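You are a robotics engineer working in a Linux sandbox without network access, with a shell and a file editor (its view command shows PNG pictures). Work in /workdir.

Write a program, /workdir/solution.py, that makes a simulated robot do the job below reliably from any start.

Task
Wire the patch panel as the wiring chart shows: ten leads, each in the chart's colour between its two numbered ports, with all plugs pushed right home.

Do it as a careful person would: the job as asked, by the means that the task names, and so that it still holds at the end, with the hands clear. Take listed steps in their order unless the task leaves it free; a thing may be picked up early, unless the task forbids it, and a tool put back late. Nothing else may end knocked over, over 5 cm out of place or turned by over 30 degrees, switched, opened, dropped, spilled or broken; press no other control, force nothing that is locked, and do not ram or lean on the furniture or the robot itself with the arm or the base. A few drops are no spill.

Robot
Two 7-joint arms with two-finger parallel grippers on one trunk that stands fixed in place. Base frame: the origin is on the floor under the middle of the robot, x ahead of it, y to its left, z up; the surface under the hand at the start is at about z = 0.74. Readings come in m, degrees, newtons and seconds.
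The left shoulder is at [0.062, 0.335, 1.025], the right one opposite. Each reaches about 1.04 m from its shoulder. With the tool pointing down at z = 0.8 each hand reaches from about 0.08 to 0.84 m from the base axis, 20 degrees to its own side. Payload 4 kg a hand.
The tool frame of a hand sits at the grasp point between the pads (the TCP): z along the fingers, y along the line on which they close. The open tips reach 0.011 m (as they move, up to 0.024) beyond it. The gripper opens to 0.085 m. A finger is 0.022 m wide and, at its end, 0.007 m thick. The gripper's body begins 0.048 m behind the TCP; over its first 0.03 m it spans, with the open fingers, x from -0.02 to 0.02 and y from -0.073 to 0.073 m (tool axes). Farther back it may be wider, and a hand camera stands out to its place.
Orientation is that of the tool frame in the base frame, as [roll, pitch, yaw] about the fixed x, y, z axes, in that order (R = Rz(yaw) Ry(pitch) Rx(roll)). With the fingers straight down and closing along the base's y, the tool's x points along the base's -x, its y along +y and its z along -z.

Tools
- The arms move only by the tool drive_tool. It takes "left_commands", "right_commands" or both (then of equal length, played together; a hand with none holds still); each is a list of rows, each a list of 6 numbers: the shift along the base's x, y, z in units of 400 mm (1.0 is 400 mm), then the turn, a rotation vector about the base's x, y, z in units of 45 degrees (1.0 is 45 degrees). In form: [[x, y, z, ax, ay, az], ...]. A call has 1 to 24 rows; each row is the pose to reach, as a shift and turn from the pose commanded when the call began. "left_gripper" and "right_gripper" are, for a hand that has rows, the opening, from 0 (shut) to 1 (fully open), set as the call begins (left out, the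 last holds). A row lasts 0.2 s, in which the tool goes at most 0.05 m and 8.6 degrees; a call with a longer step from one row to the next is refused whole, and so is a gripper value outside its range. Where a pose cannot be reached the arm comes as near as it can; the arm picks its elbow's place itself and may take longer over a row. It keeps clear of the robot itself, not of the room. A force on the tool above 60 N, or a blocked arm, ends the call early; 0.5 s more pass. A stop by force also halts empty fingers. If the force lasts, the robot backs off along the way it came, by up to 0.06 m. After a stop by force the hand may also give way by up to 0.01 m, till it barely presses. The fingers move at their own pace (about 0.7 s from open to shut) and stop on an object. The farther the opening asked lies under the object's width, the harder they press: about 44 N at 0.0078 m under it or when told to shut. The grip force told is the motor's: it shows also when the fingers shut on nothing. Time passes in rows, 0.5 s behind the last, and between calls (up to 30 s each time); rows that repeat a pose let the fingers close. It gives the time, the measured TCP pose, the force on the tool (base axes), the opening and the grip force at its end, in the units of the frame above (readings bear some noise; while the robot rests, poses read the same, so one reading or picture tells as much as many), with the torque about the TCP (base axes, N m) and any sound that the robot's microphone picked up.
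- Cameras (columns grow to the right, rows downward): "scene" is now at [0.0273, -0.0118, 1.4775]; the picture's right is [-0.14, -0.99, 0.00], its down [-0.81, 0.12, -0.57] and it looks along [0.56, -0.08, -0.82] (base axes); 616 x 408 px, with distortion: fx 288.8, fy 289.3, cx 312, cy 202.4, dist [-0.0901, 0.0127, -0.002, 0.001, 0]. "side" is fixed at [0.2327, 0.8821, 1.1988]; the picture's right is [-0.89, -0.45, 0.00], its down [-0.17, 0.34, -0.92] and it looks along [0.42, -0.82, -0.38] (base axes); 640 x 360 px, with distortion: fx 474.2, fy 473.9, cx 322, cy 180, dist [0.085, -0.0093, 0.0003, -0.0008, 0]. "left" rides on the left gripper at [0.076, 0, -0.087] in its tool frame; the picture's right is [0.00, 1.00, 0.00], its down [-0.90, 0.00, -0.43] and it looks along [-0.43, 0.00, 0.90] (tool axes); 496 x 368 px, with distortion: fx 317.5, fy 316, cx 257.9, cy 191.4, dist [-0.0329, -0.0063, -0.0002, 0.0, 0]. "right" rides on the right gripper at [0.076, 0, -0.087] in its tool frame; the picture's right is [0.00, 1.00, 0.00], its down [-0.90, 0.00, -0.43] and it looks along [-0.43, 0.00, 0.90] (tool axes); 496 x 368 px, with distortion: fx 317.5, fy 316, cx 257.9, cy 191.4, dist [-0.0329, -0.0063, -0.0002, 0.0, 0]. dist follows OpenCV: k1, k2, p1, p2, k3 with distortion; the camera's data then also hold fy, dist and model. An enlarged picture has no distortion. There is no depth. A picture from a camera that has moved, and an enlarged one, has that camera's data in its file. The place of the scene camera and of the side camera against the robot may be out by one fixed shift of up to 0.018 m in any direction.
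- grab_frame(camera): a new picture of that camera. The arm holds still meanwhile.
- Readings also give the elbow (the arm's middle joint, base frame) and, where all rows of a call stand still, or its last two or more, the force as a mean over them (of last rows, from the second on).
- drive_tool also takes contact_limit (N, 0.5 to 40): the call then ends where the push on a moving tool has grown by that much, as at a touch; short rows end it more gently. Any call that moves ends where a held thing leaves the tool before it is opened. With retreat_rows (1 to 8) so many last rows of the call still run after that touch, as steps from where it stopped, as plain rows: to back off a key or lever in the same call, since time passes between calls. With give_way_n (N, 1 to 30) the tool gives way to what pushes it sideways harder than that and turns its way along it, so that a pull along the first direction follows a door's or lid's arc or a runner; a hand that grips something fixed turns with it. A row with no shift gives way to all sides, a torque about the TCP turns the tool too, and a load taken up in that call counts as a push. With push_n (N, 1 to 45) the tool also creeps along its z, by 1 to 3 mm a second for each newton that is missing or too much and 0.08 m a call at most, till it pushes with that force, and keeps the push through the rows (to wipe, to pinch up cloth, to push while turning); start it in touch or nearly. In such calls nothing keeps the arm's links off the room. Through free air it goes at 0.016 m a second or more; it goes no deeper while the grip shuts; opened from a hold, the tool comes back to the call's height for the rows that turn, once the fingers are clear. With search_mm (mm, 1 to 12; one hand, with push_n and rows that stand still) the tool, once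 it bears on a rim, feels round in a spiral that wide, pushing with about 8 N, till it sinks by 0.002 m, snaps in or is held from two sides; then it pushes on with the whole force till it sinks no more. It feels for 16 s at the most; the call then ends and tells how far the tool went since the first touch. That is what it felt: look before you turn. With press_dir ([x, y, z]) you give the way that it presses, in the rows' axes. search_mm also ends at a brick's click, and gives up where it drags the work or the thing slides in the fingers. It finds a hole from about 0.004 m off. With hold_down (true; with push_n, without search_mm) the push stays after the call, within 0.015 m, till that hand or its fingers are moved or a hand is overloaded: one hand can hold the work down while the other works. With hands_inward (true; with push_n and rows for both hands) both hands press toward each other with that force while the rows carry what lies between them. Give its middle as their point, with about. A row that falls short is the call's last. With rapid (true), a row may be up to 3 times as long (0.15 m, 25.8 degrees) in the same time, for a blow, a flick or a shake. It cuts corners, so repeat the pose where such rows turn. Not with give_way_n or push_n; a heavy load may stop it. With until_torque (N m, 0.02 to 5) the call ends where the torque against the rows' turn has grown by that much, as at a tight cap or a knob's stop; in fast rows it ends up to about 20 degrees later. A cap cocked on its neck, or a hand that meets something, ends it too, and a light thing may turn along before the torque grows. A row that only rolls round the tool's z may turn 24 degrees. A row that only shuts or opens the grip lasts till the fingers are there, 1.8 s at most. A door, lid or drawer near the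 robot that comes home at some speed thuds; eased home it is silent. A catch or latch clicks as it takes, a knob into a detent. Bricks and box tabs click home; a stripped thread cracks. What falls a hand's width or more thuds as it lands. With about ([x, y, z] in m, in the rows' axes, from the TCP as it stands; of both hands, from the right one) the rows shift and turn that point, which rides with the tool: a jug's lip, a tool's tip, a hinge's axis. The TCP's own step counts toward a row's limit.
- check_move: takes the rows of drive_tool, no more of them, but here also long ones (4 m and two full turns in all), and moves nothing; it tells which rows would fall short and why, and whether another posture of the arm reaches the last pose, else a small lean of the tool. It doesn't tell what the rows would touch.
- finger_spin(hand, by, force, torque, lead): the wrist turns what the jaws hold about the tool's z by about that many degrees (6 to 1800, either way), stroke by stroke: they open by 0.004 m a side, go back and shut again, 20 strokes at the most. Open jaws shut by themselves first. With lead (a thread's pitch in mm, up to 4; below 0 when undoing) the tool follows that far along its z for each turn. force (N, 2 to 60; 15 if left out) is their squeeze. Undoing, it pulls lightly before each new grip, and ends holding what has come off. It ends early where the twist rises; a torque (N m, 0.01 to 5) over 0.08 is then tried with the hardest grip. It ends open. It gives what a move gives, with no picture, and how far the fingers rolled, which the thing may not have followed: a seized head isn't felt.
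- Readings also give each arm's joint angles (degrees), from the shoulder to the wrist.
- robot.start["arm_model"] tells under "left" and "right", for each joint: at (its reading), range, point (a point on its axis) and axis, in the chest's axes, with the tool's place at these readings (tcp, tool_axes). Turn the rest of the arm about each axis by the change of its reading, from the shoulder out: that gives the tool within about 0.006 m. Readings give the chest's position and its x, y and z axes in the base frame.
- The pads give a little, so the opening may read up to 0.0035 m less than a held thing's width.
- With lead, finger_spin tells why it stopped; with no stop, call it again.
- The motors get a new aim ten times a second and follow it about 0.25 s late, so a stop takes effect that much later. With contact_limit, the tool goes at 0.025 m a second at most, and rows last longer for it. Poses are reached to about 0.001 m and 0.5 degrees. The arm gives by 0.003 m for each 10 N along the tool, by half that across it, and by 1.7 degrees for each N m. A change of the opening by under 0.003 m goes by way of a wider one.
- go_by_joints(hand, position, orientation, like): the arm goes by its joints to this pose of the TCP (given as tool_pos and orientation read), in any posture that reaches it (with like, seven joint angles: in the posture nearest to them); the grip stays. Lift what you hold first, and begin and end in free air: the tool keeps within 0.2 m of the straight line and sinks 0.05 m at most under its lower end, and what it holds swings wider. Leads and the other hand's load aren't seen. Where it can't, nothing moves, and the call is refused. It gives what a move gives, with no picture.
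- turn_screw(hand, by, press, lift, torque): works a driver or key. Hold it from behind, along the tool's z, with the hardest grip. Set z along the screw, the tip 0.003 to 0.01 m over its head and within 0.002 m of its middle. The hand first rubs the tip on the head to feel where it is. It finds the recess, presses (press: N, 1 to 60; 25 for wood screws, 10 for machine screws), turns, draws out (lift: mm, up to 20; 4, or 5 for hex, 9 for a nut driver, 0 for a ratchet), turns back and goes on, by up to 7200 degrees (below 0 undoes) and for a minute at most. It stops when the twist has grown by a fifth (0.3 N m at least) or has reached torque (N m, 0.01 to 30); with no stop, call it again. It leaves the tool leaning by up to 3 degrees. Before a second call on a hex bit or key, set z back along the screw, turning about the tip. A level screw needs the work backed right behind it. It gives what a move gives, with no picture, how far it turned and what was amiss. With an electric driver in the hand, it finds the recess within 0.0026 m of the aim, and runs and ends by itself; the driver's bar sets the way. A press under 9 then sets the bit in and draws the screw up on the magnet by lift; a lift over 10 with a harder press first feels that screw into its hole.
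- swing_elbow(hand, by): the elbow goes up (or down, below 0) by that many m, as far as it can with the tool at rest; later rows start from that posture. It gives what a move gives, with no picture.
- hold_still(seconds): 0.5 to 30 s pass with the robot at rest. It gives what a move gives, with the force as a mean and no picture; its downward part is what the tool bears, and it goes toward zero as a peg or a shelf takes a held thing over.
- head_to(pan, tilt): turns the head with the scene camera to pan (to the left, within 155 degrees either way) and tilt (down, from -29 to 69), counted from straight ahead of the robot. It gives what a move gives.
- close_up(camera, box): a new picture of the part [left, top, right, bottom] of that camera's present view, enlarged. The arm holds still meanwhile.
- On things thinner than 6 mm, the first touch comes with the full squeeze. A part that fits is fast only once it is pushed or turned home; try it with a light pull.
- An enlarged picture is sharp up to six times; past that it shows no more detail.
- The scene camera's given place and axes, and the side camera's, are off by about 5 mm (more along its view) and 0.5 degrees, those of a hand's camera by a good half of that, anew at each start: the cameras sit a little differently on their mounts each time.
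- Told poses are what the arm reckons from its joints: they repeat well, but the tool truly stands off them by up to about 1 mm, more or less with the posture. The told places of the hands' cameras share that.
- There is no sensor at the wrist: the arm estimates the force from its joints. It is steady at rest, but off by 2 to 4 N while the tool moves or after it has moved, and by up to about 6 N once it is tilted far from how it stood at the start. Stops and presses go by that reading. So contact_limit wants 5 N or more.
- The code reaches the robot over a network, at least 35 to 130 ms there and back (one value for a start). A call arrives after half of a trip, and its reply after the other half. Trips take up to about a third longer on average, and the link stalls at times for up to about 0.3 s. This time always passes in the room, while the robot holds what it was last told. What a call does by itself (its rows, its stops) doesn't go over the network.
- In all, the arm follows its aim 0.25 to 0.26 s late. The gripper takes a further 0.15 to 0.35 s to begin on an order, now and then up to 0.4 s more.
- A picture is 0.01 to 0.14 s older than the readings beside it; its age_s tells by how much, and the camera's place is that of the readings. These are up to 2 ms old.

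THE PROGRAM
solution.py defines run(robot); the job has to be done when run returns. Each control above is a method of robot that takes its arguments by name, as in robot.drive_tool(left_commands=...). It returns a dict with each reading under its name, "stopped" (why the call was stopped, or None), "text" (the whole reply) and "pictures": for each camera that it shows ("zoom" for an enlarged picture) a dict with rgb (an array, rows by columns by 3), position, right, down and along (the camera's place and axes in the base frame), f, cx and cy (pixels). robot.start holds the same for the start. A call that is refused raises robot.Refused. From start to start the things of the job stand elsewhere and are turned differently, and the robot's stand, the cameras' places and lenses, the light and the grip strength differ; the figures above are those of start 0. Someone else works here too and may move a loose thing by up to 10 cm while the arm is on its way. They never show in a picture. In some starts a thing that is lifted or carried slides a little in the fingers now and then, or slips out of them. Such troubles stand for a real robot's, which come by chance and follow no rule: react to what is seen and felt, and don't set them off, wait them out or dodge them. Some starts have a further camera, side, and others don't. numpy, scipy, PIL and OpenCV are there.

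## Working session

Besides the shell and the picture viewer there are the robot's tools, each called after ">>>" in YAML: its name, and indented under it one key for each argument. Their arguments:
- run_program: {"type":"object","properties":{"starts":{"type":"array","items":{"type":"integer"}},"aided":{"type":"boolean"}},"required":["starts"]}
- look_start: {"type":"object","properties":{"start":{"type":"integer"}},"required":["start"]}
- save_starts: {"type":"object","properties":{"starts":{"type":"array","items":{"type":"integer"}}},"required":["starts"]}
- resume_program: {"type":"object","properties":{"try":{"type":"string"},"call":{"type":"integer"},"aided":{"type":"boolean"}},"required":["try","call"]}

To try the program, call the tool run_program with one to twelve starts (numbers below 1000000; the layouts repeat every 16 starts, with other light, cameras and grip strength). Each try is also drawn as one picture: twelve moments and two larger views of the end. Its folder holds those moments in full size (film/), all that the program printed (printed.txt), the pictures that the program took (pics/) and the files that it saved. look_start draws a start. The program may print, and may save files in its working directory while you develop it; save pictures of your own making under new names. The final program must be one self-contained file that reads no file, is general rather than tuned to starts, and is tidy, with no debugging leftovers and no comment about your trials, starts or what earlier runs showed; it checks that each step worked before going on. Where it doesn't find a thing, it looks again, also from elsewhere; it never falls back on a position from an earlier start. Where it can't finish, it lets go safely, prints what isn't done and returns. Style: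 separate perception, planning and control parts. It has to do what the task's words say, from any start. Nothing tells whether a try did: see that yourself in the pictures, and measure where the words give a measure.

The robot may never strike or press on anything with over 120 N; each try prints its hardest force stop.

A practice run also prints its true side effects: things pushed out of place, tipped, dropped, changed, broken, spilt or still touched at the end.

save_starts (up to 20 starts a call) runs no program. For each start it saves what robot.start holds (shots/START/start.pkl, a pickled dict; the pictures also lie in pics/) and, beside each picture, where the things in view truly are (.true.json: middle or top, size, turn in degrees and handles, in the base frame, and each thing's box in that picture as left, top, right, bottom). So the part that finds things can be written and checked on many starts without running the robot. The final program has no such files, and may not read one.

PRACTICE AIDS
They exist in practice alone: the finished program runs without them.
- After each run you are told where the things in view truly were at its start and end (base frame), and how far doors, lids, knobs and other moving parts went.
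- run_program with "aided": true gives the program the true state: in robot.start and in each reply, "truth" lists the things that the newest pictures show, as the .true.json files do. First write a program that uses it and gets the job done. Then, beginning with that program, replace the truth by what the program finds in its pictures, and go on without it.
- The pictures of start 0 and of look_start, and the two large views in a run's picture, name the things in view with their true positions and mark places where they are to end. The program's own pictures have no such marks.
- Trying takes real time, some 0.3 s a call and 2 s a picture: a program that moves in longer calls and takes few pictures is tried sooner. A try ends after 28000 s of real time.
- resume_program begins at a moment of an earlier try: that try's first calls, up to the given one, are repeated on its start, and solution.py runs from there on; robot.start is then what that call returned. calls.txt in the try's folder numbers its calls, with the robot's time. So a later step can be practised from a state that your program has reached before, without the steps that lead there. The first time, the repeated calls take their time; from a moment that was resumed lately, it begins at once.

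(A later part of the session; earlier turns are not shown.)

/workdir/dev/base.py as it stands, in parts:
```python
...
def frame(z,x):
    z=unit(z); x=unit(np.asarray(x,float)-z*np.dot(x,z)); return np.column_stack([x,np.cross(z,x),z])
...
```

```bash
mkdir -p /workdir/src; cd /workdir/src; cat > p1_head.py <<'E'
"""Wire the patch panel as its wiring chart shows.

The program has three parts.
  Perception: finds the panel, reads the chart, calibrates the hand cameras on the sockets,
              and measures plugs on the table, in the fingers and in their sockets.
  Planning:   orders the links and chooses views, grasps, arm postures and carrying paths.
  Control:    moves the arms, checks every step and repeats the steps that failed.

Lengths are in metres and angles in degrees, in the robot's base frame.
"""
from dataclasses import dataclass

import cv2
import numpy as np
from scipy.optimize import least_squares
from scipy.spatial.transform import Rotation

UP = np.array([0.0, 0.0, 1.0])
SIDES = {"left": 1, "right": -1}
TABLE_Z = 0.74

# The panel: two rows of ports, numbered from the robot's left.
FIXTURE, TESTER = 0, 1
ROW_NAMES = ("FIXTURE", "TESTER")
PORTS = 12
LEADS = 10
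PORT_PITCH = 0.032
ROW_GAP = 0.09
SOCKET_RADIUS = 0.007
PANEL_DEPTH, PANEL_WIDTH, PANEL_HEIGHT = 0.16, 0.41, 0.045

# A plug: pin, body and strain relief, and the cable behind them.
PIN_LENGTH, PIN_RADIUS = 0.014, 0.002
BODY_LENGTH, BODY_RADIUS = 0.028, 0.006
RELIEF_LENGTH, RELIEF_RADII = 0.010, (0.0042, 0.003)
CABLE_LENGTH, CABLE_RADIUS = 0.25, 0.002

# The gripper, in its tool frame.
FULL_OPENING = 0.085
FINGER_REACH, FINGER_WIDTH, FINGER_THICKNESS = 0.0235, 0.022, 0.007
CAMERA_PLACE = np.array([0.076, 0.0, -0.087])
CAMERA_TILT = 25.5

# Lead colours as chroma: log(red / green), log(blue / green). Black is told by its darkness.
CHROMA = {"red": (0.90, -0.14), "green": (-0.70, -0.44), "blue": (-0.42, 0.55), "yellow": (0.13, -1.15)}
COLOURS = (*CHROMA, "black")


# ======================================================================================
# Geometry
# ======================================================================================

def unit(vector):
    return np.asarray(vector, float) / np.linalg.norm(vector)


def heading(azimuth, pitch=0.0):
    """The direction with this azimuth that points down by `pitch`."""
    azimuth, pitch = np.radians(azimuth), np.radians(pitch)
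    return np.array([np.cos(azimuth) * np.cos(pitch), np.sin(azimuth) * np.cos(pitch), -np.sin(pitch)])


def wrapped(angle):
    return (angle + 180.0) % 360.0 - 180.0


def ramp(value, low, high):
    return np.clip((value - low) / (high - low), 0.0, 1.0)


def turn(axis, angle):
    return Rotation.from_rotvec(np.asarray(axis, float) * angle, degrees=True).as_matrix()


def tool_frame(azimuth, pitch, bank=0.0):
    """Tool axes with the fingers along heading(azimuth, pitch), closing on a level line.

    Below a pitch of 90 the camera is on the hand's lower side. `bank` rolls the whole hand
    about the level direction of that azimuth."""
    z, x = heading(azimuth, pitch), heading(azimuth, pitch + 90.0)
    return turn(heading(azimuth), bank) @ np.column_stack([x, np.cross(z, x), z])


@dataclass
class Panel:
    """The middle of the panel's top face, and its turn."""
    centre: np.ndarray
    yaw: float

    @property
    def table_z(self):
        return self.centre[2] - PANEL_HEIGHT

    def point(self, ahead, left, up=0.0):
        return self.centre + heading(self.yaw) * ahead + heading(self.yaw + 90.0) * left + UP * up

    def local(self, points):
        return (np.asarray(points) - self.centre) @ turn(UP, self.yaw)

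    def socket(self, row, port):
        return self.point((row - 0.5) * ROW_GAP, ((PORTS + 1) / 2 - port) * PORT_PITCH)

    def sockets(self):
        return np.array([self.socket(row, port) for row in (FIXTURE, TESTER) for port in range(1, PORTS + 1)])

    def covers(self, points, margin=0.0):
        local = np.abs(self.local(points))
        return (local[..., 0] < PANEL_DEPTH / 2 + margin) & (local[..., 1] < PANEL_WIDTH / 2 + margin)


@dataclass
class Plug:
    """The middle of a plug's body and the direction in which its pin points."""
    colour: str
    centre: np.ndarray
    axis: np.ndarray
    score: float = 0.0

    @property
    def face(self):
        return self.centre + self.axis * BODY_LENGTH / 2

    @property
    def tip(self):
        return self.face + self.axis * PIN_LENGTH

    @property
    def azimuth(self):
        return np.degrees(np.arctan2(self.axis[1], self.axis[0]))

    @property
    def pitch(self):
        return np.degrees(np.arcsin(-self.axis[2]))

    def lowest(self):
        """The height of its lowest point."""
        ends = self.centre[2] - abs(self.axis[2]) * BODY_LENGTH / 2
        return min(ends - BODY_RADIUS * np.hypot(*self.axis[:2]), self.tip[2] - PIN_RADIUS / 2)

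    def moved(self, position, axes):
        return Plug(self.colour, position + axes @ self.centre, axes @ self.axis, self.score)

    def seen_from(self, position, axes):
        return self.moved(-axes.T @ position, axes.T)


@dataclass(frozen=True)
class Link:
    """One line of the chart: its colour and its port in each row."""
    colour: str
    ports: tuple

    def __str__(self):
        return f"{self.colour} lead, TESTER {self.ports[TESTER]} to FIXTURE {self.ports[FIXTURE]}"


E
cat > p2_view.py <<'E'
# ======================================================================================
# Perception
# ======================================================================================

class View:
    """A picture and its camera. `trim` corrects the camera's mounting: a shift and a turn."""

    def __init__(self, picture, trim=np.zeros(6)):
        self.picture = picture
        self.rgb = picture["rgb"]
        axes = np.column_stack([picture[name] for name in ("right", "down", "along")])
        self.origin = np.asarray(picture["position"]) + axes @ trim[:3]
        self.axes = axes @ Rotation.from_rotvec(trim[3:]).as_matrix()
        self.focal = np.array([picture["f"], picture.get("fy", picture["f"])])
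        self.middle = np.array([picture["cx"], picture["cy"]])
        self.size = np.array(self.rgb.shape[1::-1])

    def project(self, points):
        local = (np.asarray(points) - self.origin) @ self.axes
        depth = np.maximum(local[..., 2], 0.4 * np.linalg.norm(local, axis=-1))
        x, y = local[..., 0] / depth, local[..., 1] / depth
        if self.picture.get("dist") is not None:
            k1, k2, p1, p2, k3 = self.picture["dist"]
            r2 = x * x + y * y
            gain = 1 + r2 * (k1 + r2 * (k2 + r2 * k3))
            x, y = (x * gain + 2 * p1 * x * y + p2 * (r2 + 2 * x * x),
                    y * gain + 2 * p2 * x * y + p1 * (r2 + 2 * y * y))
        return np.stack([x, y], -1) * self.focal + self.middle

    def sample(self, points):
        """The colours at a grid of points, and which of the points are in the picture."""
        pixels = self.project(points).astype(np.float32)
        colours = cv2.remap(self.rgb.astype(np.float32), pixels, None, cv2.INTER_LINEAR,
                            borderMode=cv2.BORDER_REPLICATE)
        return colours, np.all((pixels >= 0) & (pixels <= self.size - 1), axis=-1)

    def scale_at(self, point):
        """Pixels to a metre at this point."""
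        return self.focal[0] / ((point - self.origin) @ self.axes[:, 2])


def plane_grid(centre, down, right, height, width, step):
    """Points on a plane, as rows along `down` and columns along `right`."""
    rows, columns = (np.arange(-round(span / step / 2), round(span / step / 2) + 1) * step
                     for span in (height, width))
    return centre + rows[:, None, None] * down + columns[None, :, None] * right


def level_grid(centre, depth, width, step, yaw=0.0):
    """A level grid as the robot would draw it: ahead is up and left is left."""
    return plane_grid(centre, -heading(yaw), -heading(yaw + 90.0), depth, width, step)


def chroma_of(rgb):
    logs = np.log(np.asarray(rgb, np.float32) + 8.0)
    return np.stack([logs[..., 0] - logs[..., 1], logs[..., 2] - logs[..., 1]], -1)


def colour_mask(rgb, colour, ground=None):
    """How surely each pixel has a lead's colour, from 0 to 1. `ground` is the backdrop's brightness."""
    chroma = chroma_of(rgb)
    if colour == "black":
        value = rgb.max(-1).astype(np.float32)
        ground = np.percentile(value, 70) if ground is None else ground
        return ramp(value / ground, 0.62, 0.42) * ramp(np.linalg.norm(chroma, axis=-1), 0.40, 0.25)
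    pure = np.array(CHROMA[colour], np.float32)
    share = chroma @ pure / (pure @ pure)
    stray = np.abs(chroma @ np.array([pure[1], -pure[0]])) / (pure @ pure)
    return ramp(share, 0.33, 0.58) * ramp(stray / np.maximum(share, 0.1), 0.75, 0.55)


# ---- the panel ----------------------------------------------------------------------

def find_panel(view, around, spread, step):
    """The panel within `spread` of a point, by the pattern of its sockets; None if it isn't seen."""
    pattern = level_grid(np.zeros(3), ROW_GAP + 0.03, PORTS * PORT_PITCH, step)
    gaps = np.linalg.norm(pattern[:, :, None] - Panel(np.zeros(3), 0.0).sockets(), axis=-1).min(-1)
    template = ramp(gaps, SOCKET_RADIUS - step, SOCKET_RADIUS + step).astype(np.float32)
    around = np.array([around[0], around[1], TABLE_Z + PANEL_HEIGHT])
    best, panel = 0.55, None
    for yaw in np.arange(-20.0, 20.1, 1.0):
        grid = level_grid(around, ROW_GAP + 0.03 + 2 * spread[0], PORTS * PORT_PITCH + 2 * spread[1], step, yaw)
        grey = view.sample(grid)[0].mean(-1)
        _, score, _, (column, row) = cv2.minMaxLoc(cv2.matchTemplate(grey, template, cv2.TM_CCOEFF_NORMED))
        if score > best:
            best, panel = score, Panel(grid[row + template.shape[0] // 2, column + template.shape[1] // 2], yaw)
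    return panel


def socket_pixel(view, socket):
    """The pixel of the middle of the dark disc near `socket`; None if no whole disc is there."""
    step = 0.0002
    for _ in range(3):
        grid = level_grid(socket, 0.023, 0.023, step)
        colours, seen = view.sample(grid)
        if not seen.all():
            return None
        grey = colours.mean(-1)
        dark = (grey < np.percentile(grey, [10, 85]).mean()).astype(np.uint8)
        outlines = cv2.findContours(dark, cv2.RETR_EXTERNAL, cv2.CHAIN_APPROX_NONE)[0]
        if not outlines:
            return None
        outline = max(outlines, key=cv2.contourArea)
        moments = cv2.moments(outline)
        if moments["m00"] < 100:
            return None
        middle = np.array([moments["m10"], moments["m01"]]) / moments["m00"]
        socket = grid[0, 0] - step * np.array([middle[1], middle[0], 0.0])
    radii = np.linalg.norm(outline[:, 0] - middle, axis=1) * step
    if abs(radii.mean() - SOCKET_RADIUS) > 0.0008 or radii.std() > 0.0005:
        return None
    return view.project(socket)


def calibrate(pictures, panel, trim):
    """Fits the panel's pose and a hand camera's mounting to the sockets in that camera's pictures.

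    Returns both, and how many sockets each picture showed."""
    sightings = []
    for picture in pictures:
        view = View(picture, trim)
        pixels = {index: socket_pixel(view, socket) for index, socket in enumerate(panel.sockets())}
        indices = [index for index, pixel in pixels.items() if pixel is not None]
        sightings.append((picture, indices, np.array([pixels[index] for index in indices]).reshape(-1, 2)))

    def misfit(x):
        sockets = Panel(x[:3], np.degrees(x[3])).sockets()
        terms = [[(x[2] - TABLE_Z - PANEL_HEIGHT) / 0.001], x[4:7] / 0.003, x[7:10] / 0.005, x[10:] / 0.0004]
        for (picture, indices, pixels), arm_error in zip(sightings, x[10:].reshape(-1, 3)):
            errors = (View(picture, x[4:10]).project(sockets[indices] + arm_error) - pixels).ravel() / 0.2
            terms.append(errors / np.sqrt(np.sqrt(1 + (errors / 2) ** 2)))
        return np.concatenate(terms)

    guess = np.r_[panel.centre, np.radians(panel.yaw), trim, np.zeros(3 * len(pictures))]
    x = least_squares(misfit, guess, x_scale=0.001).x
    return Panel(x[:3], np.degrees(x[3])), x[4:10], [len(indices) for _, indices, _ in sightings]


# ---- the chart ----------------------------------------------------------------------

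def chart_plane(panel):
    """The middle of the chart that leans back behind the panel, and its downward direction."""
    down = -heading(panel.yaw, -72.0)
    return panel.point(0.12, 0.0, -PANEL_HEIGHT) - down * 0.15, down


def dot_rows(dots):
    """The rows of twelve evenly spaced points among `dots`, from the top down."""
    rows = []
    for first in dots:
        for last in dots:
            span = last - first
            if span[0] < 220 or abs(span[1]) > 0.25 * span[0]:
                continue
            gaps = np.linalg.norm(np.linspace(first, last, PORTS)[:, None] - dots, axis=-1)
            if gaps.min(1).max() < 0.25 * span[0] / (PORTS - 1):
                rows.append(dots[gaps.argmin(1)])
    return sorted(rows, key=lambda row: row[:, 1].mean())


def read_chart(view, panel):
    """The chart's links; None unless the picture shows all of them beyond doubt."""
    middle, down = chart_plane(panel)
    rgb = view.sample(plane_grid(middle, down, -heading(panel.yaw + 90.0), 0.28, 0.5, 0.001))[0]
    value = rgb.min(-1)
    paper = cv2.morphologyEx(value, cv2.MORPH_CLOSE, np.ones((31, 31), np.uint8))
    blank = (value > 0.85 * paper).astype(np.uint8)
    _, labels, stats, _ = cv2.connectedComponentsWithStats(blank, connectivity=4)
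    ink = (blank == 0) | (stats[labels, cv2.CC_STAT_AREA] < 300)
    depth = cv2.distanceTransform(ink.astype(np.uint8), cv2.DIST_L2, cv2.DIST_MASK_PRECISE)
    count, _, _, dots = cv2.connectedComponentsWithStats((depth > 5.0).astype(np.uint8))
    rows = dot_rows(dots[1:count])
    if len(rows) != 2:
        return None
    masks = {colour: colour_mask(rgb, colour, paper) for colour in COLOURS}

    def along(mask, start, end):
        pixels = np.linspace(start, end, 40).astype(np.float32)[None]
        return cv2.remap(mask.astype(np.float32), pixels, None, cv2.INTER_LINEAR).mean()

    def colour_at(dot):
        shares = {colour: along(mask, dot - [3, 0], dot + [3, 0]) for colour, mask in masks.items()}
        return max(shares, key=shares.get) if max(shares.values()) > 0.5 else None

    tops, bottoms = ([(port, dot, colour_at(dot)) for port, dot in enumerate(row, 1)] for row in rows)
    links = []
    for port, dot, colour in tops:
        ends = [(along(masks[colour], dot, end), other) for other, end, same in bottoms if colour and same == colour]
        if ends and max(ends)[0] > 0.6:
            links.append(Link(colour, (max(ends)[1], port)))
    return links if len(links) == len({link.ports[FIXTURE] for link in links}) == LEADS else None


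E
cd /workdir; cat > dev/t1.py <<'E'
import sys,pickle,time,numpy as np
exec(open('/workdir/src/p1_head.py').read()+open('/workdir/src/p2_view.py').read())
np.set_printoptions(precision=4,suppress=True,linewidth=200)
L=lambda f:pickle.load(open(f,'rb'))
for s in (3,11,12,26):
    d=f'/workdir/runs/010_start{s}/'
    t=time.time(); P=find_panel(View(L(d+'s0.pkl')),[0.56,0.05],(0.22,0.35),0.002); print(s,P,time.time()-t)
    t=time.time(); print([(l.colour[:3],l.ports) for l in read_chart(View(L(d+'s1.pkl')),P) or []],time.time()-t)
    for h in SIDES:
        pics=[L(d+f'{h}_c{i}.pkl') for i in range(3)]
        t=time.time(); Q=find_panel(View(pics[0]),P.centre,(0.03,0.012),0.001)
        if Q is None: print('none'); continue
        tr=np.zeros(6)
        Q,tr,n=calibrate(pics[:1],Q,tr)
        Q,tr,n=calibrate(pics,Q,tr); Q,tr,n=calibrate(pics,Q,tr); print(h,Q,tr*1000,n,time.time()-t)
E
python3 dev/t1.py
```

```text
3 Panel(centre=array([0.518, 0.088, 0.785]), yaw=np.float64(0.0)) 1.1138532161712646
[('red', (2, 1)), ('blu', (3, 2)), ('yel', (4, 3)), ('bla', (5, 5)), ('gre', (6, 7)), ('red', (7, 8)), ('bla', (8, 9)), ('blu', (9, 10)), ('gre', (11, 11)), ('yel', (12, 12))] 0.05945277214050293
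left Panel(centre=array([0.5285, 0.08  , 0.7845]), yaw=np.float64(-0.14839448425518606)) [ 2.4182  0.101  -1.2583  2.1139  2.6335 -5.1774] [18, 10, 21] 1.527388572692871
right Panel(centre=array([0.5313, 0.0801, 0.7843]), yaw=np.float64(-0.8669117509020557)) [-2.1607  0.5448 -0.7533 -4.4098  0.5479  3.8084] [20, 11, 18] 1.5609054565429688
11 Panel(centre=array([0.476, 0.026, 0.785]), yaw=np.float64(0.0)) 0.9224095344543457
[] 0.03368186950683594
left Panel(centre=array([0.4784, 0.0309, 0.7848]), yaw=np.float64(0.013644452057249895)) [-0.7238  2.2483  5.3162 -0.943   0.0396 -0.7108] [18, 12, 20] 1.54286527633667
right Panel(centre=array([0.4786, 0.0315, 0.786 ]), yaw=np.float64(0.12626072642095076)) [ 0.0921 -2.7539  6.6675 -1.6137  6.4423  5.8269] [19, 11, 21] 1.5631279945373535
12 Panel(centre=array([0.536, 0.178, 0.785]), yaw=np.float64(0.0)) 0.9154419898986816
[] 0.0307772159576416
left Panel(centre=array([0.5276, 0.1807, 0.7844]), yaw=np.float64(-0.03630075918677667)) [-0.9365 -1.4269  2.8381 -0.0026  0.8105 -1.1148] [18, 13, 20] 1.3135383129119873
right Panel(centre=array([0.5271, 0.1804, 0.785 ]), yaw=np.float64(0.13847745234610453)) [ 1.5257  1.5567  0.036  -5.0259 -0.5453  3.5394] [20, 12, 21] 1.3109338283538818
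26 Panel(centre=array([0.6372, 0.1167, 0.785 ]), yaw=np.float64(-1.0)) 0.834183931350708
[('red', (2, 1)), ('blu', (3, 2)), ('yel', (4, 3)), ('bla', (5, 5)), ('gre', (6, 7)), ('red', (7, 8)), ('bla', (8, 9)), ('blu', (9, 10)), ('gre', (11, 11)), ('yel', (12, 12))] 0.05037522315979004
left Panel(centre=array([0.6285, 0.1305, 0.7847]), yaw=np.float64(0.17560672780737302)) [-0.5126 -0.9611 -4.5831 -1.478   5.5982 -4.3585] [20, 13, 20] 1.3104877471923828
right Panel(centre=array([0.629 , 0.13  , 0.7853]), yaw=np.float64(-0.09922319930344758)) [ 1.6235 -1.1136  2.4351 -0.1025 -3.191  -3.9028] [18, 12, 22] 1.3007874488830566
```

```bash
cd /workdir; cat > dev/t2.py <<'E'
exec(open('/workdir/dev/t1.py').read().split("for s in")[0])
ims=[]
for s in (3,11,12,26):
    d=f'/workdir/runs/010_start{s}/'
    P=find_panel(View(L(d+'s0.pkl')),[0.56,0.05],(0.22,0.35),0.002)
    view=View(L(d+'s1.pkl'));panel=P
    middle, down = chart_plane(panel)
    rgb = view.sample(plane_grid(middle, down, -heading(panel.yaw + 90.0), 0.28, 0.5, 0.001))[0]
    value = rgb.min(-1)
    paper = cv2.morphologyEx(value, cv2.MORPH_CLOSE, np.ones((31, 31), np.uint8))
    blank = (value > 0.85 * paper).astype(np.uint8)
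    _, labels, stats, _ = cv2.connectedComponentsWithStats(blank, connectivity=4)
    ink = (blank == 0) | (stats[labels, cv2.CC_STAT_AREA] < 300)
    depth = cv2.distanceTransform(ink.astype(np.uint8), cv2.DIST_L2, cv2.DIST_MASK_PRECISE)
    ims.append(np.hstack([rgb[...,::-1],np.dstack([ink*255,ink*255,(depth>5)*255])]))
    for h in SIDES:
        pics=[L(d+f'{h}_c{i}.pkl') for i in range(3)]
        Q=find_panel(View(pics[0]),P.centre,(0.03,0.012),0.001)
        tr=np.zeros(6)
        Q,tr,n=calibrate(pics[:1],Q,tr)
        Q,tr,n=calibrate(pics,Q,tr); Q,tr,n=calibrate(pics,Q,tr)
        o=[]
        for p in pics:
            v=View(p,tr); e=np.array([v.project(S)-px for S in Q.sockets() for px in [socket_pixel(v,S)] if px is not None]); o.append((e.mean(0).round(2).tolist(),e.std(0).round(2).tolist()))
        print(s,h,o,[p['state'][h+'_joint angles'] for p in pics][2])
cv2.imwrite('viz/m.png',np.vstack([np.hstack(ims[:2]),np.hstack(ims[2:])]))
E
python3 dev/t2.py
```

```text
3 left [([0.01, -0.08], [0.08, 0.07]), ([0.32, 0.14], [0.11, 0.11]), ([-0.18, -0.04], [0.09, 0.09])] [-60.7, 88.8, -86.1, 104.5, 38.1, 46.6, 64.9]
3 right [([-0.01, -0.02], [0.13, 0.06]), ([1.52, 0.23], [0.15, 0.12]), ([-1.11, -0.12], [0.16, 0.11])] [-173.6, -46.4, -170.1, 111.2, -84.4, 67.1, 154.8]
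11 left [([0.04, 0.08], [0.08, 0.04]), ([-0.04, 0.26], [0.06, 0.15]), ([-0.02, -0.18], [0.08, 0.1])] [-175.3, -48.7, -148.7, 116.3, -77.5, 86.4, 165.7]
11 right [([0.2, -0.62], [0.38, 0.29]), ([-0.7, -0.14], [0.09, 0.16]), ([0.15, 0.43], [0.13, 0.29])] [-171.9, -46.9, -154.7, 118.2, -82.4, 80.2, 163.6]
12 left [([-0.16, -0.24], [0.13, 0.15]), ([-0.14, 0.28], [0.11, 0.12]), ([0.25, -0.04], [0.05, 0.23])] [-64.8, 80.8, -75.4, 92.9, 17.4, 56.1, 88.4]
12 right [([-0.0, 0.02], [0.08, 0.06]), ([0.16, -0.02], [0.07, 0.11]), ([-0.09, 0.02], [0.08, 0.07])] [-25.9, 85.7, -82.7, 103.6, 70.4, 22.9, 19.8]
26 left [([-0.07, -0.11], [0.08, 0.08]), ([-0.01, -0.06], [0.12, 0.09]), ([0.08, 0.11], [0.05, 0.1])] [-47.1, 77.5, -66.4, 76.6, 5.1, 56.2, 94.3]
26 right [([-0.05, 0.23], [0.15, 0.07]), ([-0.09, -0.04], [0.05, 0.11]), ([0.19, -0.15], [0.13, 0.09])] [-28.1, 85.6, -81.1, 83.6, 35.9, 35.6, 58.7][ WARN:0@18.788] global loadsave.cpp:1063 imwrite_ Unsupported depth image for selected encoder is fallbacked to CV_8U.
```

View /workdir/viz/m.png

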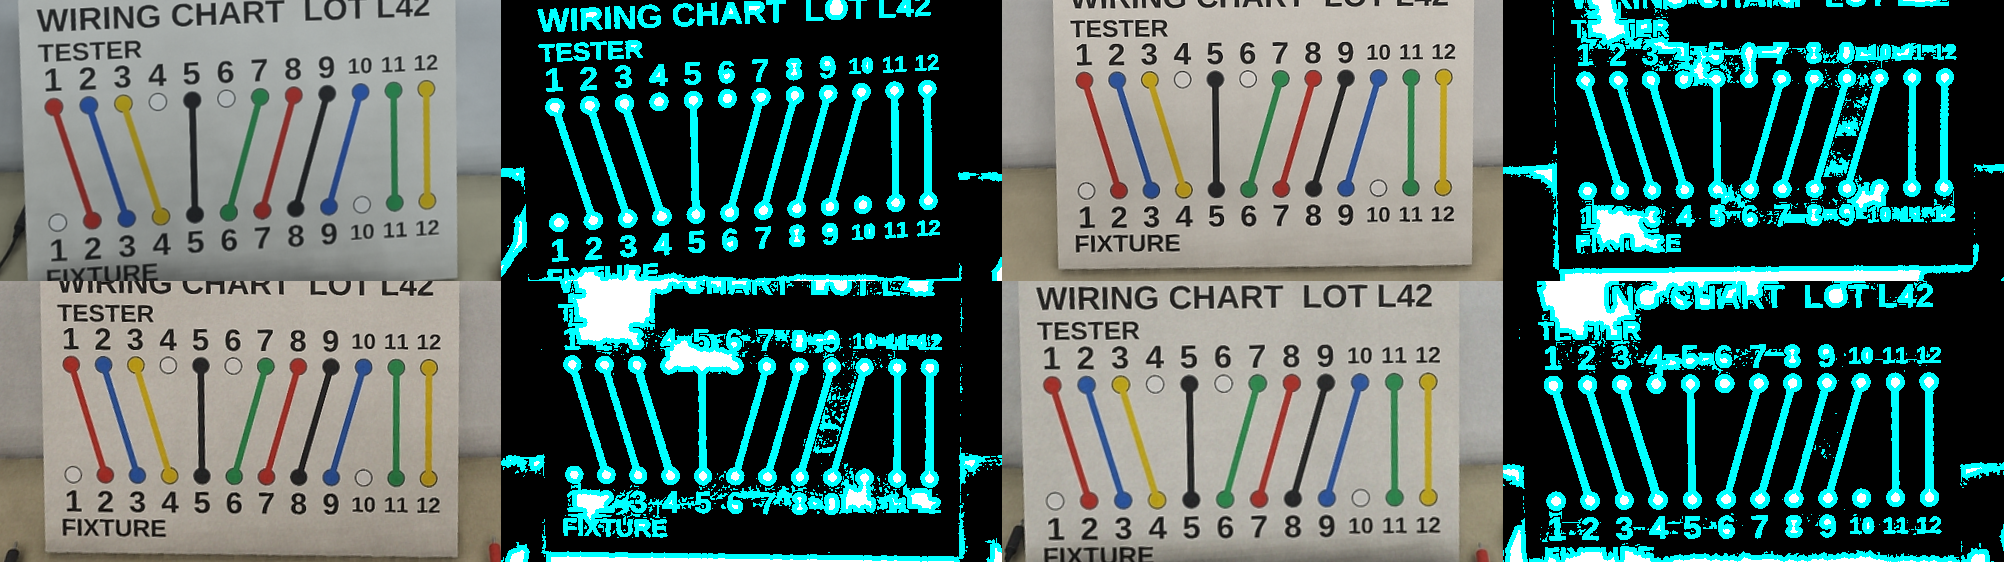

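```bash
cd /workdir; python3 - <<'E'
import re
s=open('src/p2_view.py').read()
s=s.replace("""    paper = cv2.morphologyEx(value, cv2.MORPH_CLOSE, np.ones((31, 31), np.uint8))
    blank = (value > 0.85 * paper).astype(np.uint8)""","""    paper = cv2.blur(cv2.morphologyEx(cv2.blur(value, (7, 7)), cv2.MORPH_CLOSE, np.ones((41, 41))), (21, 21))
    blank = (value > 0.82 * paper).astype(np.uint8)""")
open('src/p2_view.py','w').write(s)
E
cat > dev/t2.py <<'E'
exec(open('/workdir/dev/t1.py').read().split("for s in")[0])
_dr=dot_rows
def dot_rows(d):
    global ROWS
    ROWS=_dr(d); return ROWS
for s in (3,11,12,26):
    d=f'/workdir/runs/010_start{s}/'
    P=find_panel(View(L(d+'s0.pkl')),[0.56,0.05],(0.22,0.35),0.002)
    view=View(L(d+'s1.pkl'));panel=P
    links=read_chart(view,P); print(s,links is not None)
    pics=[L(d+f'left_c{i}.pkl') for i in range(3)]
    Q=find_panel(View(pics[0]),P.centre,(0.03,0.012),0.001); tr=np.zeros(6)
    Q,tr,n=calibrate(pics[:1],Q,tr);Q,tr,n=calibrate(pics,Q,tr)
    middle, down = chart_plane(panel)
    G=plane_grid(middle, down, -heading(panel.yaw + 90.0), 0.28, 0.5, 0.001)
    pts=np.vstack(ROWS); W=G[0,0]+pts[:,:1]*(G[0,1]-G[0,0])+pts[:,1:]*(G[1,0]-G[0,0]); px=view.project(W)
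    def model(x,k=0.032):
        dn=-heading(x[3],-x[4]); rt=-heading(x[3]+90)
        return np.array([x[:3]+dn*x[5]*(r-0.5)+rt*k*(i-5.5) for r in range(2) for i in range(12)])
    r=least_squares(lambda x:(view.project(model(x))-px).ravel(),np.r_[middle,0,72,0.11],x_scale=[.01,.01,.01,5,5,.01],loss='soft_l1'); print(r.x[:3]-P.centre,r.x[3:],r.fun.std())
    hv=View(pics[2],tr); M=model(r.x); best=[]
    for k in np.arange(0.9,1.12,0.005):
        Mk=view.origin+(M-view.origin)*k+(Q.centre-P.centre); sc=0
        for l in links:
            c,seen=hv.sample(np.linspace(Mk[l.ports[1]-1],Mk[12+l.ports[0]-1],30)[None]); sc+=(colour_mask(c,l.colour,150)*seen).sum()
        best.append((round(sc),round(k,3)))
    print(sorted(best)[-4:])
E
python3 dev/t2.py
```

```text
3 True
[0.1316 0.0021 0.1129] [ 4.0296 74.2359  0.1105] 0.18106919506850158
[(10, np.float64(1.03)), (12, np.float64(1.045)), (52, np.float64(1.04)), (71, np.float64(1.035))]
11 True
[ 0.1579 -0.0124  0.1137] [ 0.6898 74.7509  0.111 ] 0.16155400567129596
[(6, np.float64(1.045)), (11, np.float64(1.04)), (45, np.float64(1.03)), (50, np.float64(1.035))]
12 True
[ 0.1559 -0.0021  0.1069] [-0.8194 74.8819  0.1111] 0.09394172496302751
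[(9, np.float64(1.02)), (9, np.float64(1.035)), (46, np.float64(1.03)), (70, np.float64(1.025))]
26 True
[0.1159 0.0014 0.1147] [-0.1314 75.2815  0.1114] 0.11028681283004212
[(8, np.float64(1.03)), (16, np.float64(1.045)), (48, np.float64(1.035)), (104, np.float64(1.04))]
```

```bash
cd /workdir; python3 - <<'E'
s=open('src/p2_view.py').read()
s=s.replace("""    down = -heading(panel.yaw, -72.0)
    return panel.point(0.12, 0.0, -PANEL_HEIGHT) - down * 0.15, down""","""    down = -heading(panel.yaw, -CHART_LEAN)
    return panel.point(0.125, 0.0, -PANEL_HEIGHT) - down * 0.145, down""")
open('src/p2_view.py','w').write(s)
s=open('src/p1_head.py').read()
s=s.replace("""PANEL_DEPTH, PANEL_WIDTH, PANEL_HEIGHT = 0.16, 0.41, 0.045
""","""PANEL_DEPTH, PANEL_WIDTH, PANEL_HEIGHT = 0.16, 0.41, 0.045
CHART_LEAN = 75.0
""")
open('src/p1_head.py','w').write(s)
E
cat > src/p3_plugs.py <<'E'
# ---- plugs --------------------------------------------------------------------------

def past_fingers(view, points):
    """Which points a hand camera sees above its own fingers."""
    local = (points - view.origin) @ view.axes
    return local[..., 1] < 0.125 * local[..., 2]


def behind_panel(view, points, panel):
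    """Which points the panel hides or nearly hides."""
    rays = points - view.origin
    share = (panel.centre[2] - view.origin[2]) / rays[..., 2:]
    return panel.covers(view.origin + rays * share, 0.002) | panel.covers(points, 0.012)


def plug_template(azimuth):
    """A kernel, at a millimetre to the pixel, that answers to a lying plug with its cable behind it."""
    grid = level_grid(np.zeros(3), 0.06, 0.06, 0.001)
    ahead, aside = grid @ heading(azimuth), np.abs(grid @ heading(azimuth + 90.0))
    half = BODY_LENGTH / 2
    parts = ((1.0, (np.abs(ahead) < half - 0.001) & (aside < 0.005)),
             (0.25, (ahead < -half) & (ahead > -half - 0.011) & (aside < 0.0025)),
             (-0.6, (np.abs(ahead) < half + 0.008) & (aside > 0.0075) & (aside < 0.0105)),
             (-0.5, (ahead > half + 0.004) & (ahead < half + 0.012) & (aside < 0.006)),
             (-0.3, (ahead < -half - 0.007) & (ahead > -half - 0.014) & (aside > 0.0045) & (aside < 0.0075)))
    return sum(weight * part / part.sum() for weight, part in parts).astype(np.float32)


class TableMap:
    """A hand camera's picture, laid flat at the height of plugs that lie on the table or the panel."""
    STEP = 0.001

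    def __init__(self, view, panel, around, size, on_panel=False):
        height = (panel.centre[2] if on_panel else panel.table_z) + BODY_RADIUS
        self.grid = level_grid(np.array([around[0], around[1], height]), size[0], size[1], self.STEP)
        rgb, seen = view.sample(self.grid)
        seen &= past_fingers(view, self.grid)
        self.seen = seen & (panel.covers(self.grid) if on_panel else ~behind_panel(view, self.grid, panel))
        ground = np.percentile(rgb.max(-1)[self.seen], 70) if self.seen.any() else 255.0
        self.masks = {colour: colour_mask(rgb, colour, ground).astype(np.float32) for colour in COLOURS}
        self.clutter = np.max(list(self.masks.values()), axis=0)

    def at(self, image, points, outside):
        """The values of one of the map's images at these points."""
        cells = np.round((self.grid[0, 0] - points)[..., :2] / self.STEP).astype(int)
        inside = np.all((cells >= 0) & (cells < image.shape), axis=-1)
        cells[~inside] = 0
        return np.where(inside & self.seen[cells[..., 0], cells[..., 1]], image[cells[..., 0], cells[..., 1]], outside)

    def plugs(self, colour):
        """The plugs of this colour, the clearest first."""
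        mask = self.masks[colour] * self.seen
        azimuths = np.arange(-180.0, 180.0, 10.0)
        best, index = np.full(mask.shape, -1.0, np.float32), np.zeros(mask.shape, int)
        for k, azimuth in enumerate(azimuths):
            answer = cv2.filter2D(mask, -1, plug_template(azimuth), borderType=cv2.BORDER_CONSTANT)
            index[answer > best] = k
            best = np.maximum(best, answer)
        best[cv2.erode(self.seen.astype(np.uint8), np.ones((15, 15)), borderValue=0) == 0] = 0.0
        best[cv2.blur(self.clutter, (71, 71)) > 0.5] = 0.0
        plugs = []
        while best.max() > 0.68 and len(plugs) < 6:
            cell = np.unravel_index(best.argmax(), best.shape)
            plug = Plug(colour, self.grid[cell], heading(azimuths[index[cell]]), float(best[cell]))
            offsets = self.grid - plug.centre
            best[(np.abs(offsets @ plug.axis) < 0.03) & (np.abs(offsets @ np.cross(UP, plug.axis)) < 0.01)] = 0.0
            plugs.append(plug)
        return plugs


def outline_distance(view, pixels, plug, start, end, radii):
    """Pixels' distances, in metres and negative inside, from the outline of a round part of a plug."""
    angles = np.linspace(0.0, 2 * np.pi, 24, endpoint=False)
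    first = unit(np.cross(plug.axis, plug.centre - view.origin))
    ring = np.outer(np.cos(angles), first) + np.outer(np.sin(angles), np.cross(plug.axis, first))
    rims = [view.project(plug.centre + plug.axis * at + ring * radius) for at, radius in zip((start, end), radii)]
    sides = np.array([rims[1][0] - rims[0][0], rims[0][12] - rims[1][12]]) @ [[0, 1], [-1, 0]]
    sides /= np.linalg.norm(sides, axis=1, keepdims=True) + 1e-9
    normals = np.vstack([np.column_stack([np.cos(angles), np.sin(angles)]), sides, -sides])
    reach = (np.vstack(rims) @ normals.T).max(0)
    return (pixels @ normals.T - reach).max(1) / view.scale_at(plug.centre)


def plug_distance(view, pixels, plug):
    half = BODY_LENGTH / 2
    return np.minimum(outline_distance(view, pixels, plug, half, -half, (BODY_RADIUS, BODY_RADIUS)),
                      outline_distance(view, pixels, plug, -half, -half - RELIEF_LENGTH, RELIEF_RADII))


class Silhouette:
    """The pixels round a plug's supposed outline in one view, to compare other poses with."""

    def __init__(self, view, plug, blur, ignore=None):
        self.view, self.blur = view, blur
        scale = view.scale_at(plug.centre)
        stride = max(1, int(0.6 * blur * scale))
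        span = np.arange(-0.034 * scale, 0.034 * scale, stride)
        pixels = np.round(view.project(plug.centre) + np.stack(np.meshgrid(span, span), -1).reshape(-1, 2))
        pixels = pixels[np.all((pixels >= 0) & (pixels < view.size), axis=1)]
        mask = colour_mask(view.rgb, plug.colour).astype(np.float32)
        keep = np.abs(plug_distance(view, pixels, plug)) < 3 * blur + 0.0005
        rear = -BODY_LENGTH / 2 - RELIEF_LENGTH
        keep &= outline_distance(view, pixels, plug, rear + 0.001, rear - 0.012, (0.0045, 0.009)) > 0
        if plug.colour == "black":
            pin = outline_distance(view, pixels, plug, BODY_LENGTH / 2, BODY_LENGTH / 2 + PIN_LENGTH, (0.0025, 0.0025))
            keep &= (pin > 0) | (plug_distance(view, pixels, plug) < -0.0005)
            if ignore is not None:
                keep &= ~ignore(pixels)
        self.pixels = pixels[keep]
        columns, rows = self.pixels.astype(int).T
        self.shares = cv2.GaussianBlur(mask, (0, 0), 0.5 * blur * scale)[rows, columns]
        self.weight = stride / scale / blur

    def misfit(self, plug):
        inside = 0.5 - 0.5 * np.tanh(plug_distance(self.view, self.pixels, plug) / (0.6 * self.blur))
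        return (inside - self.shares) * self.weight

    def agreement(self, plug):
        """Near 1 where the picture shows the plug's colour inside this outline and not outside it."""
        inside = plug_distance(self.view, self.pixels, plug) < 0
        if min(inside.sum(), (~inside).sum()) < 20:
            return 0.0
        return self.shares[inside].mean() - self.shares[~inside].mean()


def fit_silhouettes(views, build, guess, scales, prior, blurs, ignore=None):
    """The plug `build(x)` that best matches the views, searched from coarse to fine."""
    x = np.array(guess, float)
    for blur in blurs:
        shapes = [Silhouette(view, build(x), blur, ignore) for view in views]
        start = x

        def misfit(steps):
            trial = start + (steps - 1.0) * scales
            return np.concatenate([shape.misfit(build(trial)) for shape in shapes] + [prior(trial)])

        x = start + (least_squares(misfit, np.ones(len(x)), diff_step=0.02, max_nfev=15).x - 1.0) * scales
    plug = build(x)
    plug.score = min(Silhouette(view, plug, blurs[-1], ignore).agreement(plug) for view in views)
    return plug


def measure_lying_plug(views, guess, support_z):
    """A plug's pose from two views, given a guess of its place on a surface."""
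    def build(x):
        return Plug(guess.colour, x[:3], heading(x[3], x[4]))

    def prior(x):
        return [np.arcsinh((build(x).lowest() - support_z) / 0.001) * 0.4, x[4] / 200.0]

    fits = []
    for pitch in (0.0, 25.0):
        rise = np.sin(np.radians(pitch)) * 0.022
        back = views[0].origin - guess.centre
        start = np.r_[guess.centre + back * rise / back[2], guess.azimuth, pitch]
        fits.append(fit_silhouettes(views, build, start, np.array([0.001] * 3 + [3.0] * 2), prior,
                                    (0.003, 0.0015, 0.0007, 0.0005)))
        if fits[-1].score > 0.8:
            break
    return max(fits, key=lambda plug: plug.score)


def measure_held_plug(view, pose, expected):
    """The pose in the tool frame of the plug between the fingers, which may have slid from `expected`."""
    position, axes = pose
    camera = (view.origin - position) @ axes
    sight = unit((expected.centre - camera) * [1, 0, 1])
    across = np.cross([0, 1, 0], sight)

    def build(x):
        centre = expected.centre + across * x[0] + sight * x[1] + np.array([0, x[2], 0])
        return Plug(expected.colour, centre, turn([0, 1, 0], x[3]) @ expected.axis).moved(position, axes)

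    def prior(x):
        return x / [0.01, 0.001, 0.001, 30.0]

    def on_fingers(pixels):
        rays = np.column_stack([(pixels - view.middle) / view.focal, np.ones(len(pixels))]) @ view.axes.T @ axes
        slope = np.minimum(rays[:, 0], -1e-6)
        enter = (FINGER_WIDTH / 2 + 0.0007 - camera[0]) / slope
        leave = np.minimum((-FINGER_WIDTH / 2 - camera[0]) / slope, (FINGER_REACH + 0.0007 - camera[2]) / rays[:, 2])
        return (enter < leave) & (np.abs(camera[1] + rays[:, 1] * leave) > BODY_RADIUS - 0.001)

    plug = fit_silhouettes([view], build, np.zeros(4), np.array([0.001] * 3 + [3.0]), prior,
                           (0.002, 0.001, 0.0005, 0.0004), on_fingers)
    return plug.seen_from(position, axes)


E
cat > dev/lib.py <<'E'
import sys,pickle,time,glob,os,json,numpy as np
for _f in sorted(glob.glob('/workdir/src/p[1-8]_*.py')): exec(compile(open(_f).read(),_f,'exec'))
np.set_printoptions(precision=4,suppress=True,linewidth=200)
def L(f):
    p=pickle.load(open(f,'rb'))
    if isinstance(p,dict) and 'png' in p: p['rgb']=cv2.imdecode(p.pop('png'),1)
    return p
def draw(view,plug,im=None,col=(255,0,255)):
    im=view.rgb[...,::-1].copy() if im is None else im
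    px=np.stack(np.meshgrid(np.arange(view.size[0]),np.arange(view.size[1])),-1).reshape(-1,2).astype(float)
    c=view.project(plug.centre); near=np.linalg.norm(px-c,axis=1)<0.04*view.scale_at(plug.centre)
    m=np.zeros(len(px),np.uint8); m[near]=plug_distance(view,px[near],plug)<0
    cv2.drawContours(im,cv2.findContours(m.reshape(im.shape[:2]),cv2.RETR_LIST,cv2.CHAIN_APPROX_NONE)[0],-1,col,1)
    cv2.circle(im,tuple(int(round(a)) for a in view.project(plug.tip)),2,col,-1); return im
def sheet(ims,cols,w=470,out='/workdir/viz/m.png',labels=None):
    o=[]
    for i,im in enumerate(ims):
        h=int(w*0.745); s=min(w/im.shape[1],h/im.shape[0])
        im=cv2.resize(im.astype(np.uint8),(int(im.shape[1]*s),int(im.shape[0]*s)),interpolation=cv2.INTER_AREA)
        c=np.zeros((h,w,3),np.uint8); c[:im.shape[0],:im.shape[1]]=im
        if labels: cv2.putText(c,str(labels[i]),(4,14),0,0.45,(255,0,255),1)
        o.append(c)
    while len(o)%cols: o.append(np.zeros_like(o[0]))
    cv2.imwrite(out,np.vstack([np.hstack(o[i:i+cols]) for i in range(0,len(o),cols)]))
E
cat > dev/t3.py <<'E'
exec(open('/workdir/dev/lib.py').read())
ims=[]
for s in (3,11,12,26):
    d=f'/workdir/runs/010_start{s}/'
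    P=find_panel(View(L(d+'s0.pkl')),[0.56,0.05],(0.22,0.35),0.002)
    for h,sg in SIDES.items():
        pics=[L(d+f'{h}_c{i}.pkl') for i in range(3)]
        Q=find_panel(View(pics[0]),P.centre,(0.03,0.012),0.001); tr=np.zeros(6)
        Q,tr,n=calibrate(pics[:1],Q,tr);Q,tr,n=calibrate(pics,Q,tr)
        v=View(L(d+h+'_ov.pkl'),tr); t=time.time(); m=TableMap(v,Q,Q.point(-0.03,0.36*sg),(0.44,0.56)); im=v.rgb[...,::-1].copy()
        pl=[p for c in COLOURS for p in m.plugs(c)]; print(s,h,round(time.time()-t,1),[(p.colour[:3],round(p.score,2),round(p.azimuth)) for p in pl])
        for p in pl: draw(v,p,im)
        ims.append(im)
g=L('runs/009_start0/g3.pkl'); st=g['state']; pose=(np.array(st['left_tool_pos']),Rotation.from_euler('xyz',st['left_orientation'],degrees=True).as_matrix())
a=np.radians(60); ax=np.array([-np.sin(a),0,np.cos(a)]); n=np.array([np.cos(a),0,np.sin(a)])
t=time.time(); p=measure_held_plug(View(g),pose,Plug('blue',ax*0.0105+n*0.018,ax)); print(p,p.face@ax,p.face@n,time.time()-t)
ims.append(draw(View(g),p.moved(*pose)))
sheet(ims,3,600)
E
python3 dev/t3.py
```

```text
3 left 2.5 [('red', 1.23, 160), ('gre', 1.25, -170), ('gre', 1.23, 10), ('gre', 0.73, -180), ('blu', 1.22, -160), ('blu', 1.22, 20), ('blu', 1.21, -180), ('bla', 1.15, -180), ('bla', 0.87, 90), ('bla', 0.82, 170)]
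3 right 2.6 [('red', 1.25, 160), ('red', 0.93, -10), ('gre', 1.25, -180), ('yel', 1.24, -180), ('yel', 1.21, -180), ('yel', 1.2, 0), ('bla', 1.24, 170), ('bla', 1.19, -180), ('bla', 1.13, 0), ('bla', 0.79, -180), ('bla', 0.77, 0), ('bla', 0.76, -180)]
11 left 2.5 [('red', 1.25, -170), ('red', 1.01, 10), ('gre', 1.22, 10), ('gre', 1.14, -180), ('blu', 1.21, -180), ('blu', 1.21, -180), ('bla', 1.24, -170), ('bla', 0.81, 170), ('bla', 0.79, 90)]
11 right 2.2 [('red', 1.24, -10), ('red', 1.18, 170), ('gre', 1.23, 170), ('yel', 1.25, -180), ('yel', 1.24, -170), ('yel', 1.13, 0), ('bla', 1.24, 0), ('bla', 1.2, -180), ('bla', 1.18, -180), ('bla', 1.16, 0), ('bla', 0.79, -180), ('bla', 0.79, -180)]
12 left 2.4 [('red', 1.24, -180), ('gre', 1.24, -180), ('gre', 1.21, 0), ('blu', 1.22, 0), ('blu', 1.21, -180), ('blu', 1.11, 0), ('blu', 1.02, -180), ('bla', 1.25, 10), ('bla', 1.24, -170), ('bla', 0.85, 90), ('bla', 0.81, 170), ('bla', 0.7, 0), ('bla', 0.7, -160)]
12 right 2.3 [('red', 1.25, 0), ('red', 1.25, -180), ('gre', 1.22, -180), ('gre', 0.87, 0), ('yel', 1.24, -180), ('yel', 1.23, -180), ('yel', 0.71, 0), ('bla', 1.24, 0), ('bla', 1.17, -180), ('bla', 1.16, 0), ('bla', 0.99, -180), ('bla', 0.76, -180), ('bla', 0.75, 0)]
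26 left 2.3 [('red', 1.22, -180), ('gre', 1.25, 0), ('gre', 0.95, -180), ('blu', 1.24, 0), ('blu', 1.23, 0), ('blu', 1.19, -180), ('blu', 0.79, -180), ('bla', 1.24, -180), ('bla', 1.06, 0), ('bla', 0.83, 170), ('bla', 0.76, 90), ('bla', 0.76, 100)]
26 right 2.3 [('red', 1.25, 0), ('red', 1.24, -180), ('gre', 1.25, -180), ('gre', 1.05, 0), ('yel', 1.25, -180), ('yel', 1.24, -10), ('yel', 1.23, 170), ('bla', 1.21, 170), ('bla', 1.15, -180), ('bla', 1.14, 0), ('bla', 0.75, 0), ('bla', 0.75, -180), ('bla', 0.74, -180)]
Plug(colour='blue', centre=array([ 0.0048, -0.0002,  0.0263]), axis=array([-0.7626, -0.    ,  0.6469]), score=np.float32(0.60341746)) 0.02275722404640451 0.027636138148027244 0.7249648571014404
```

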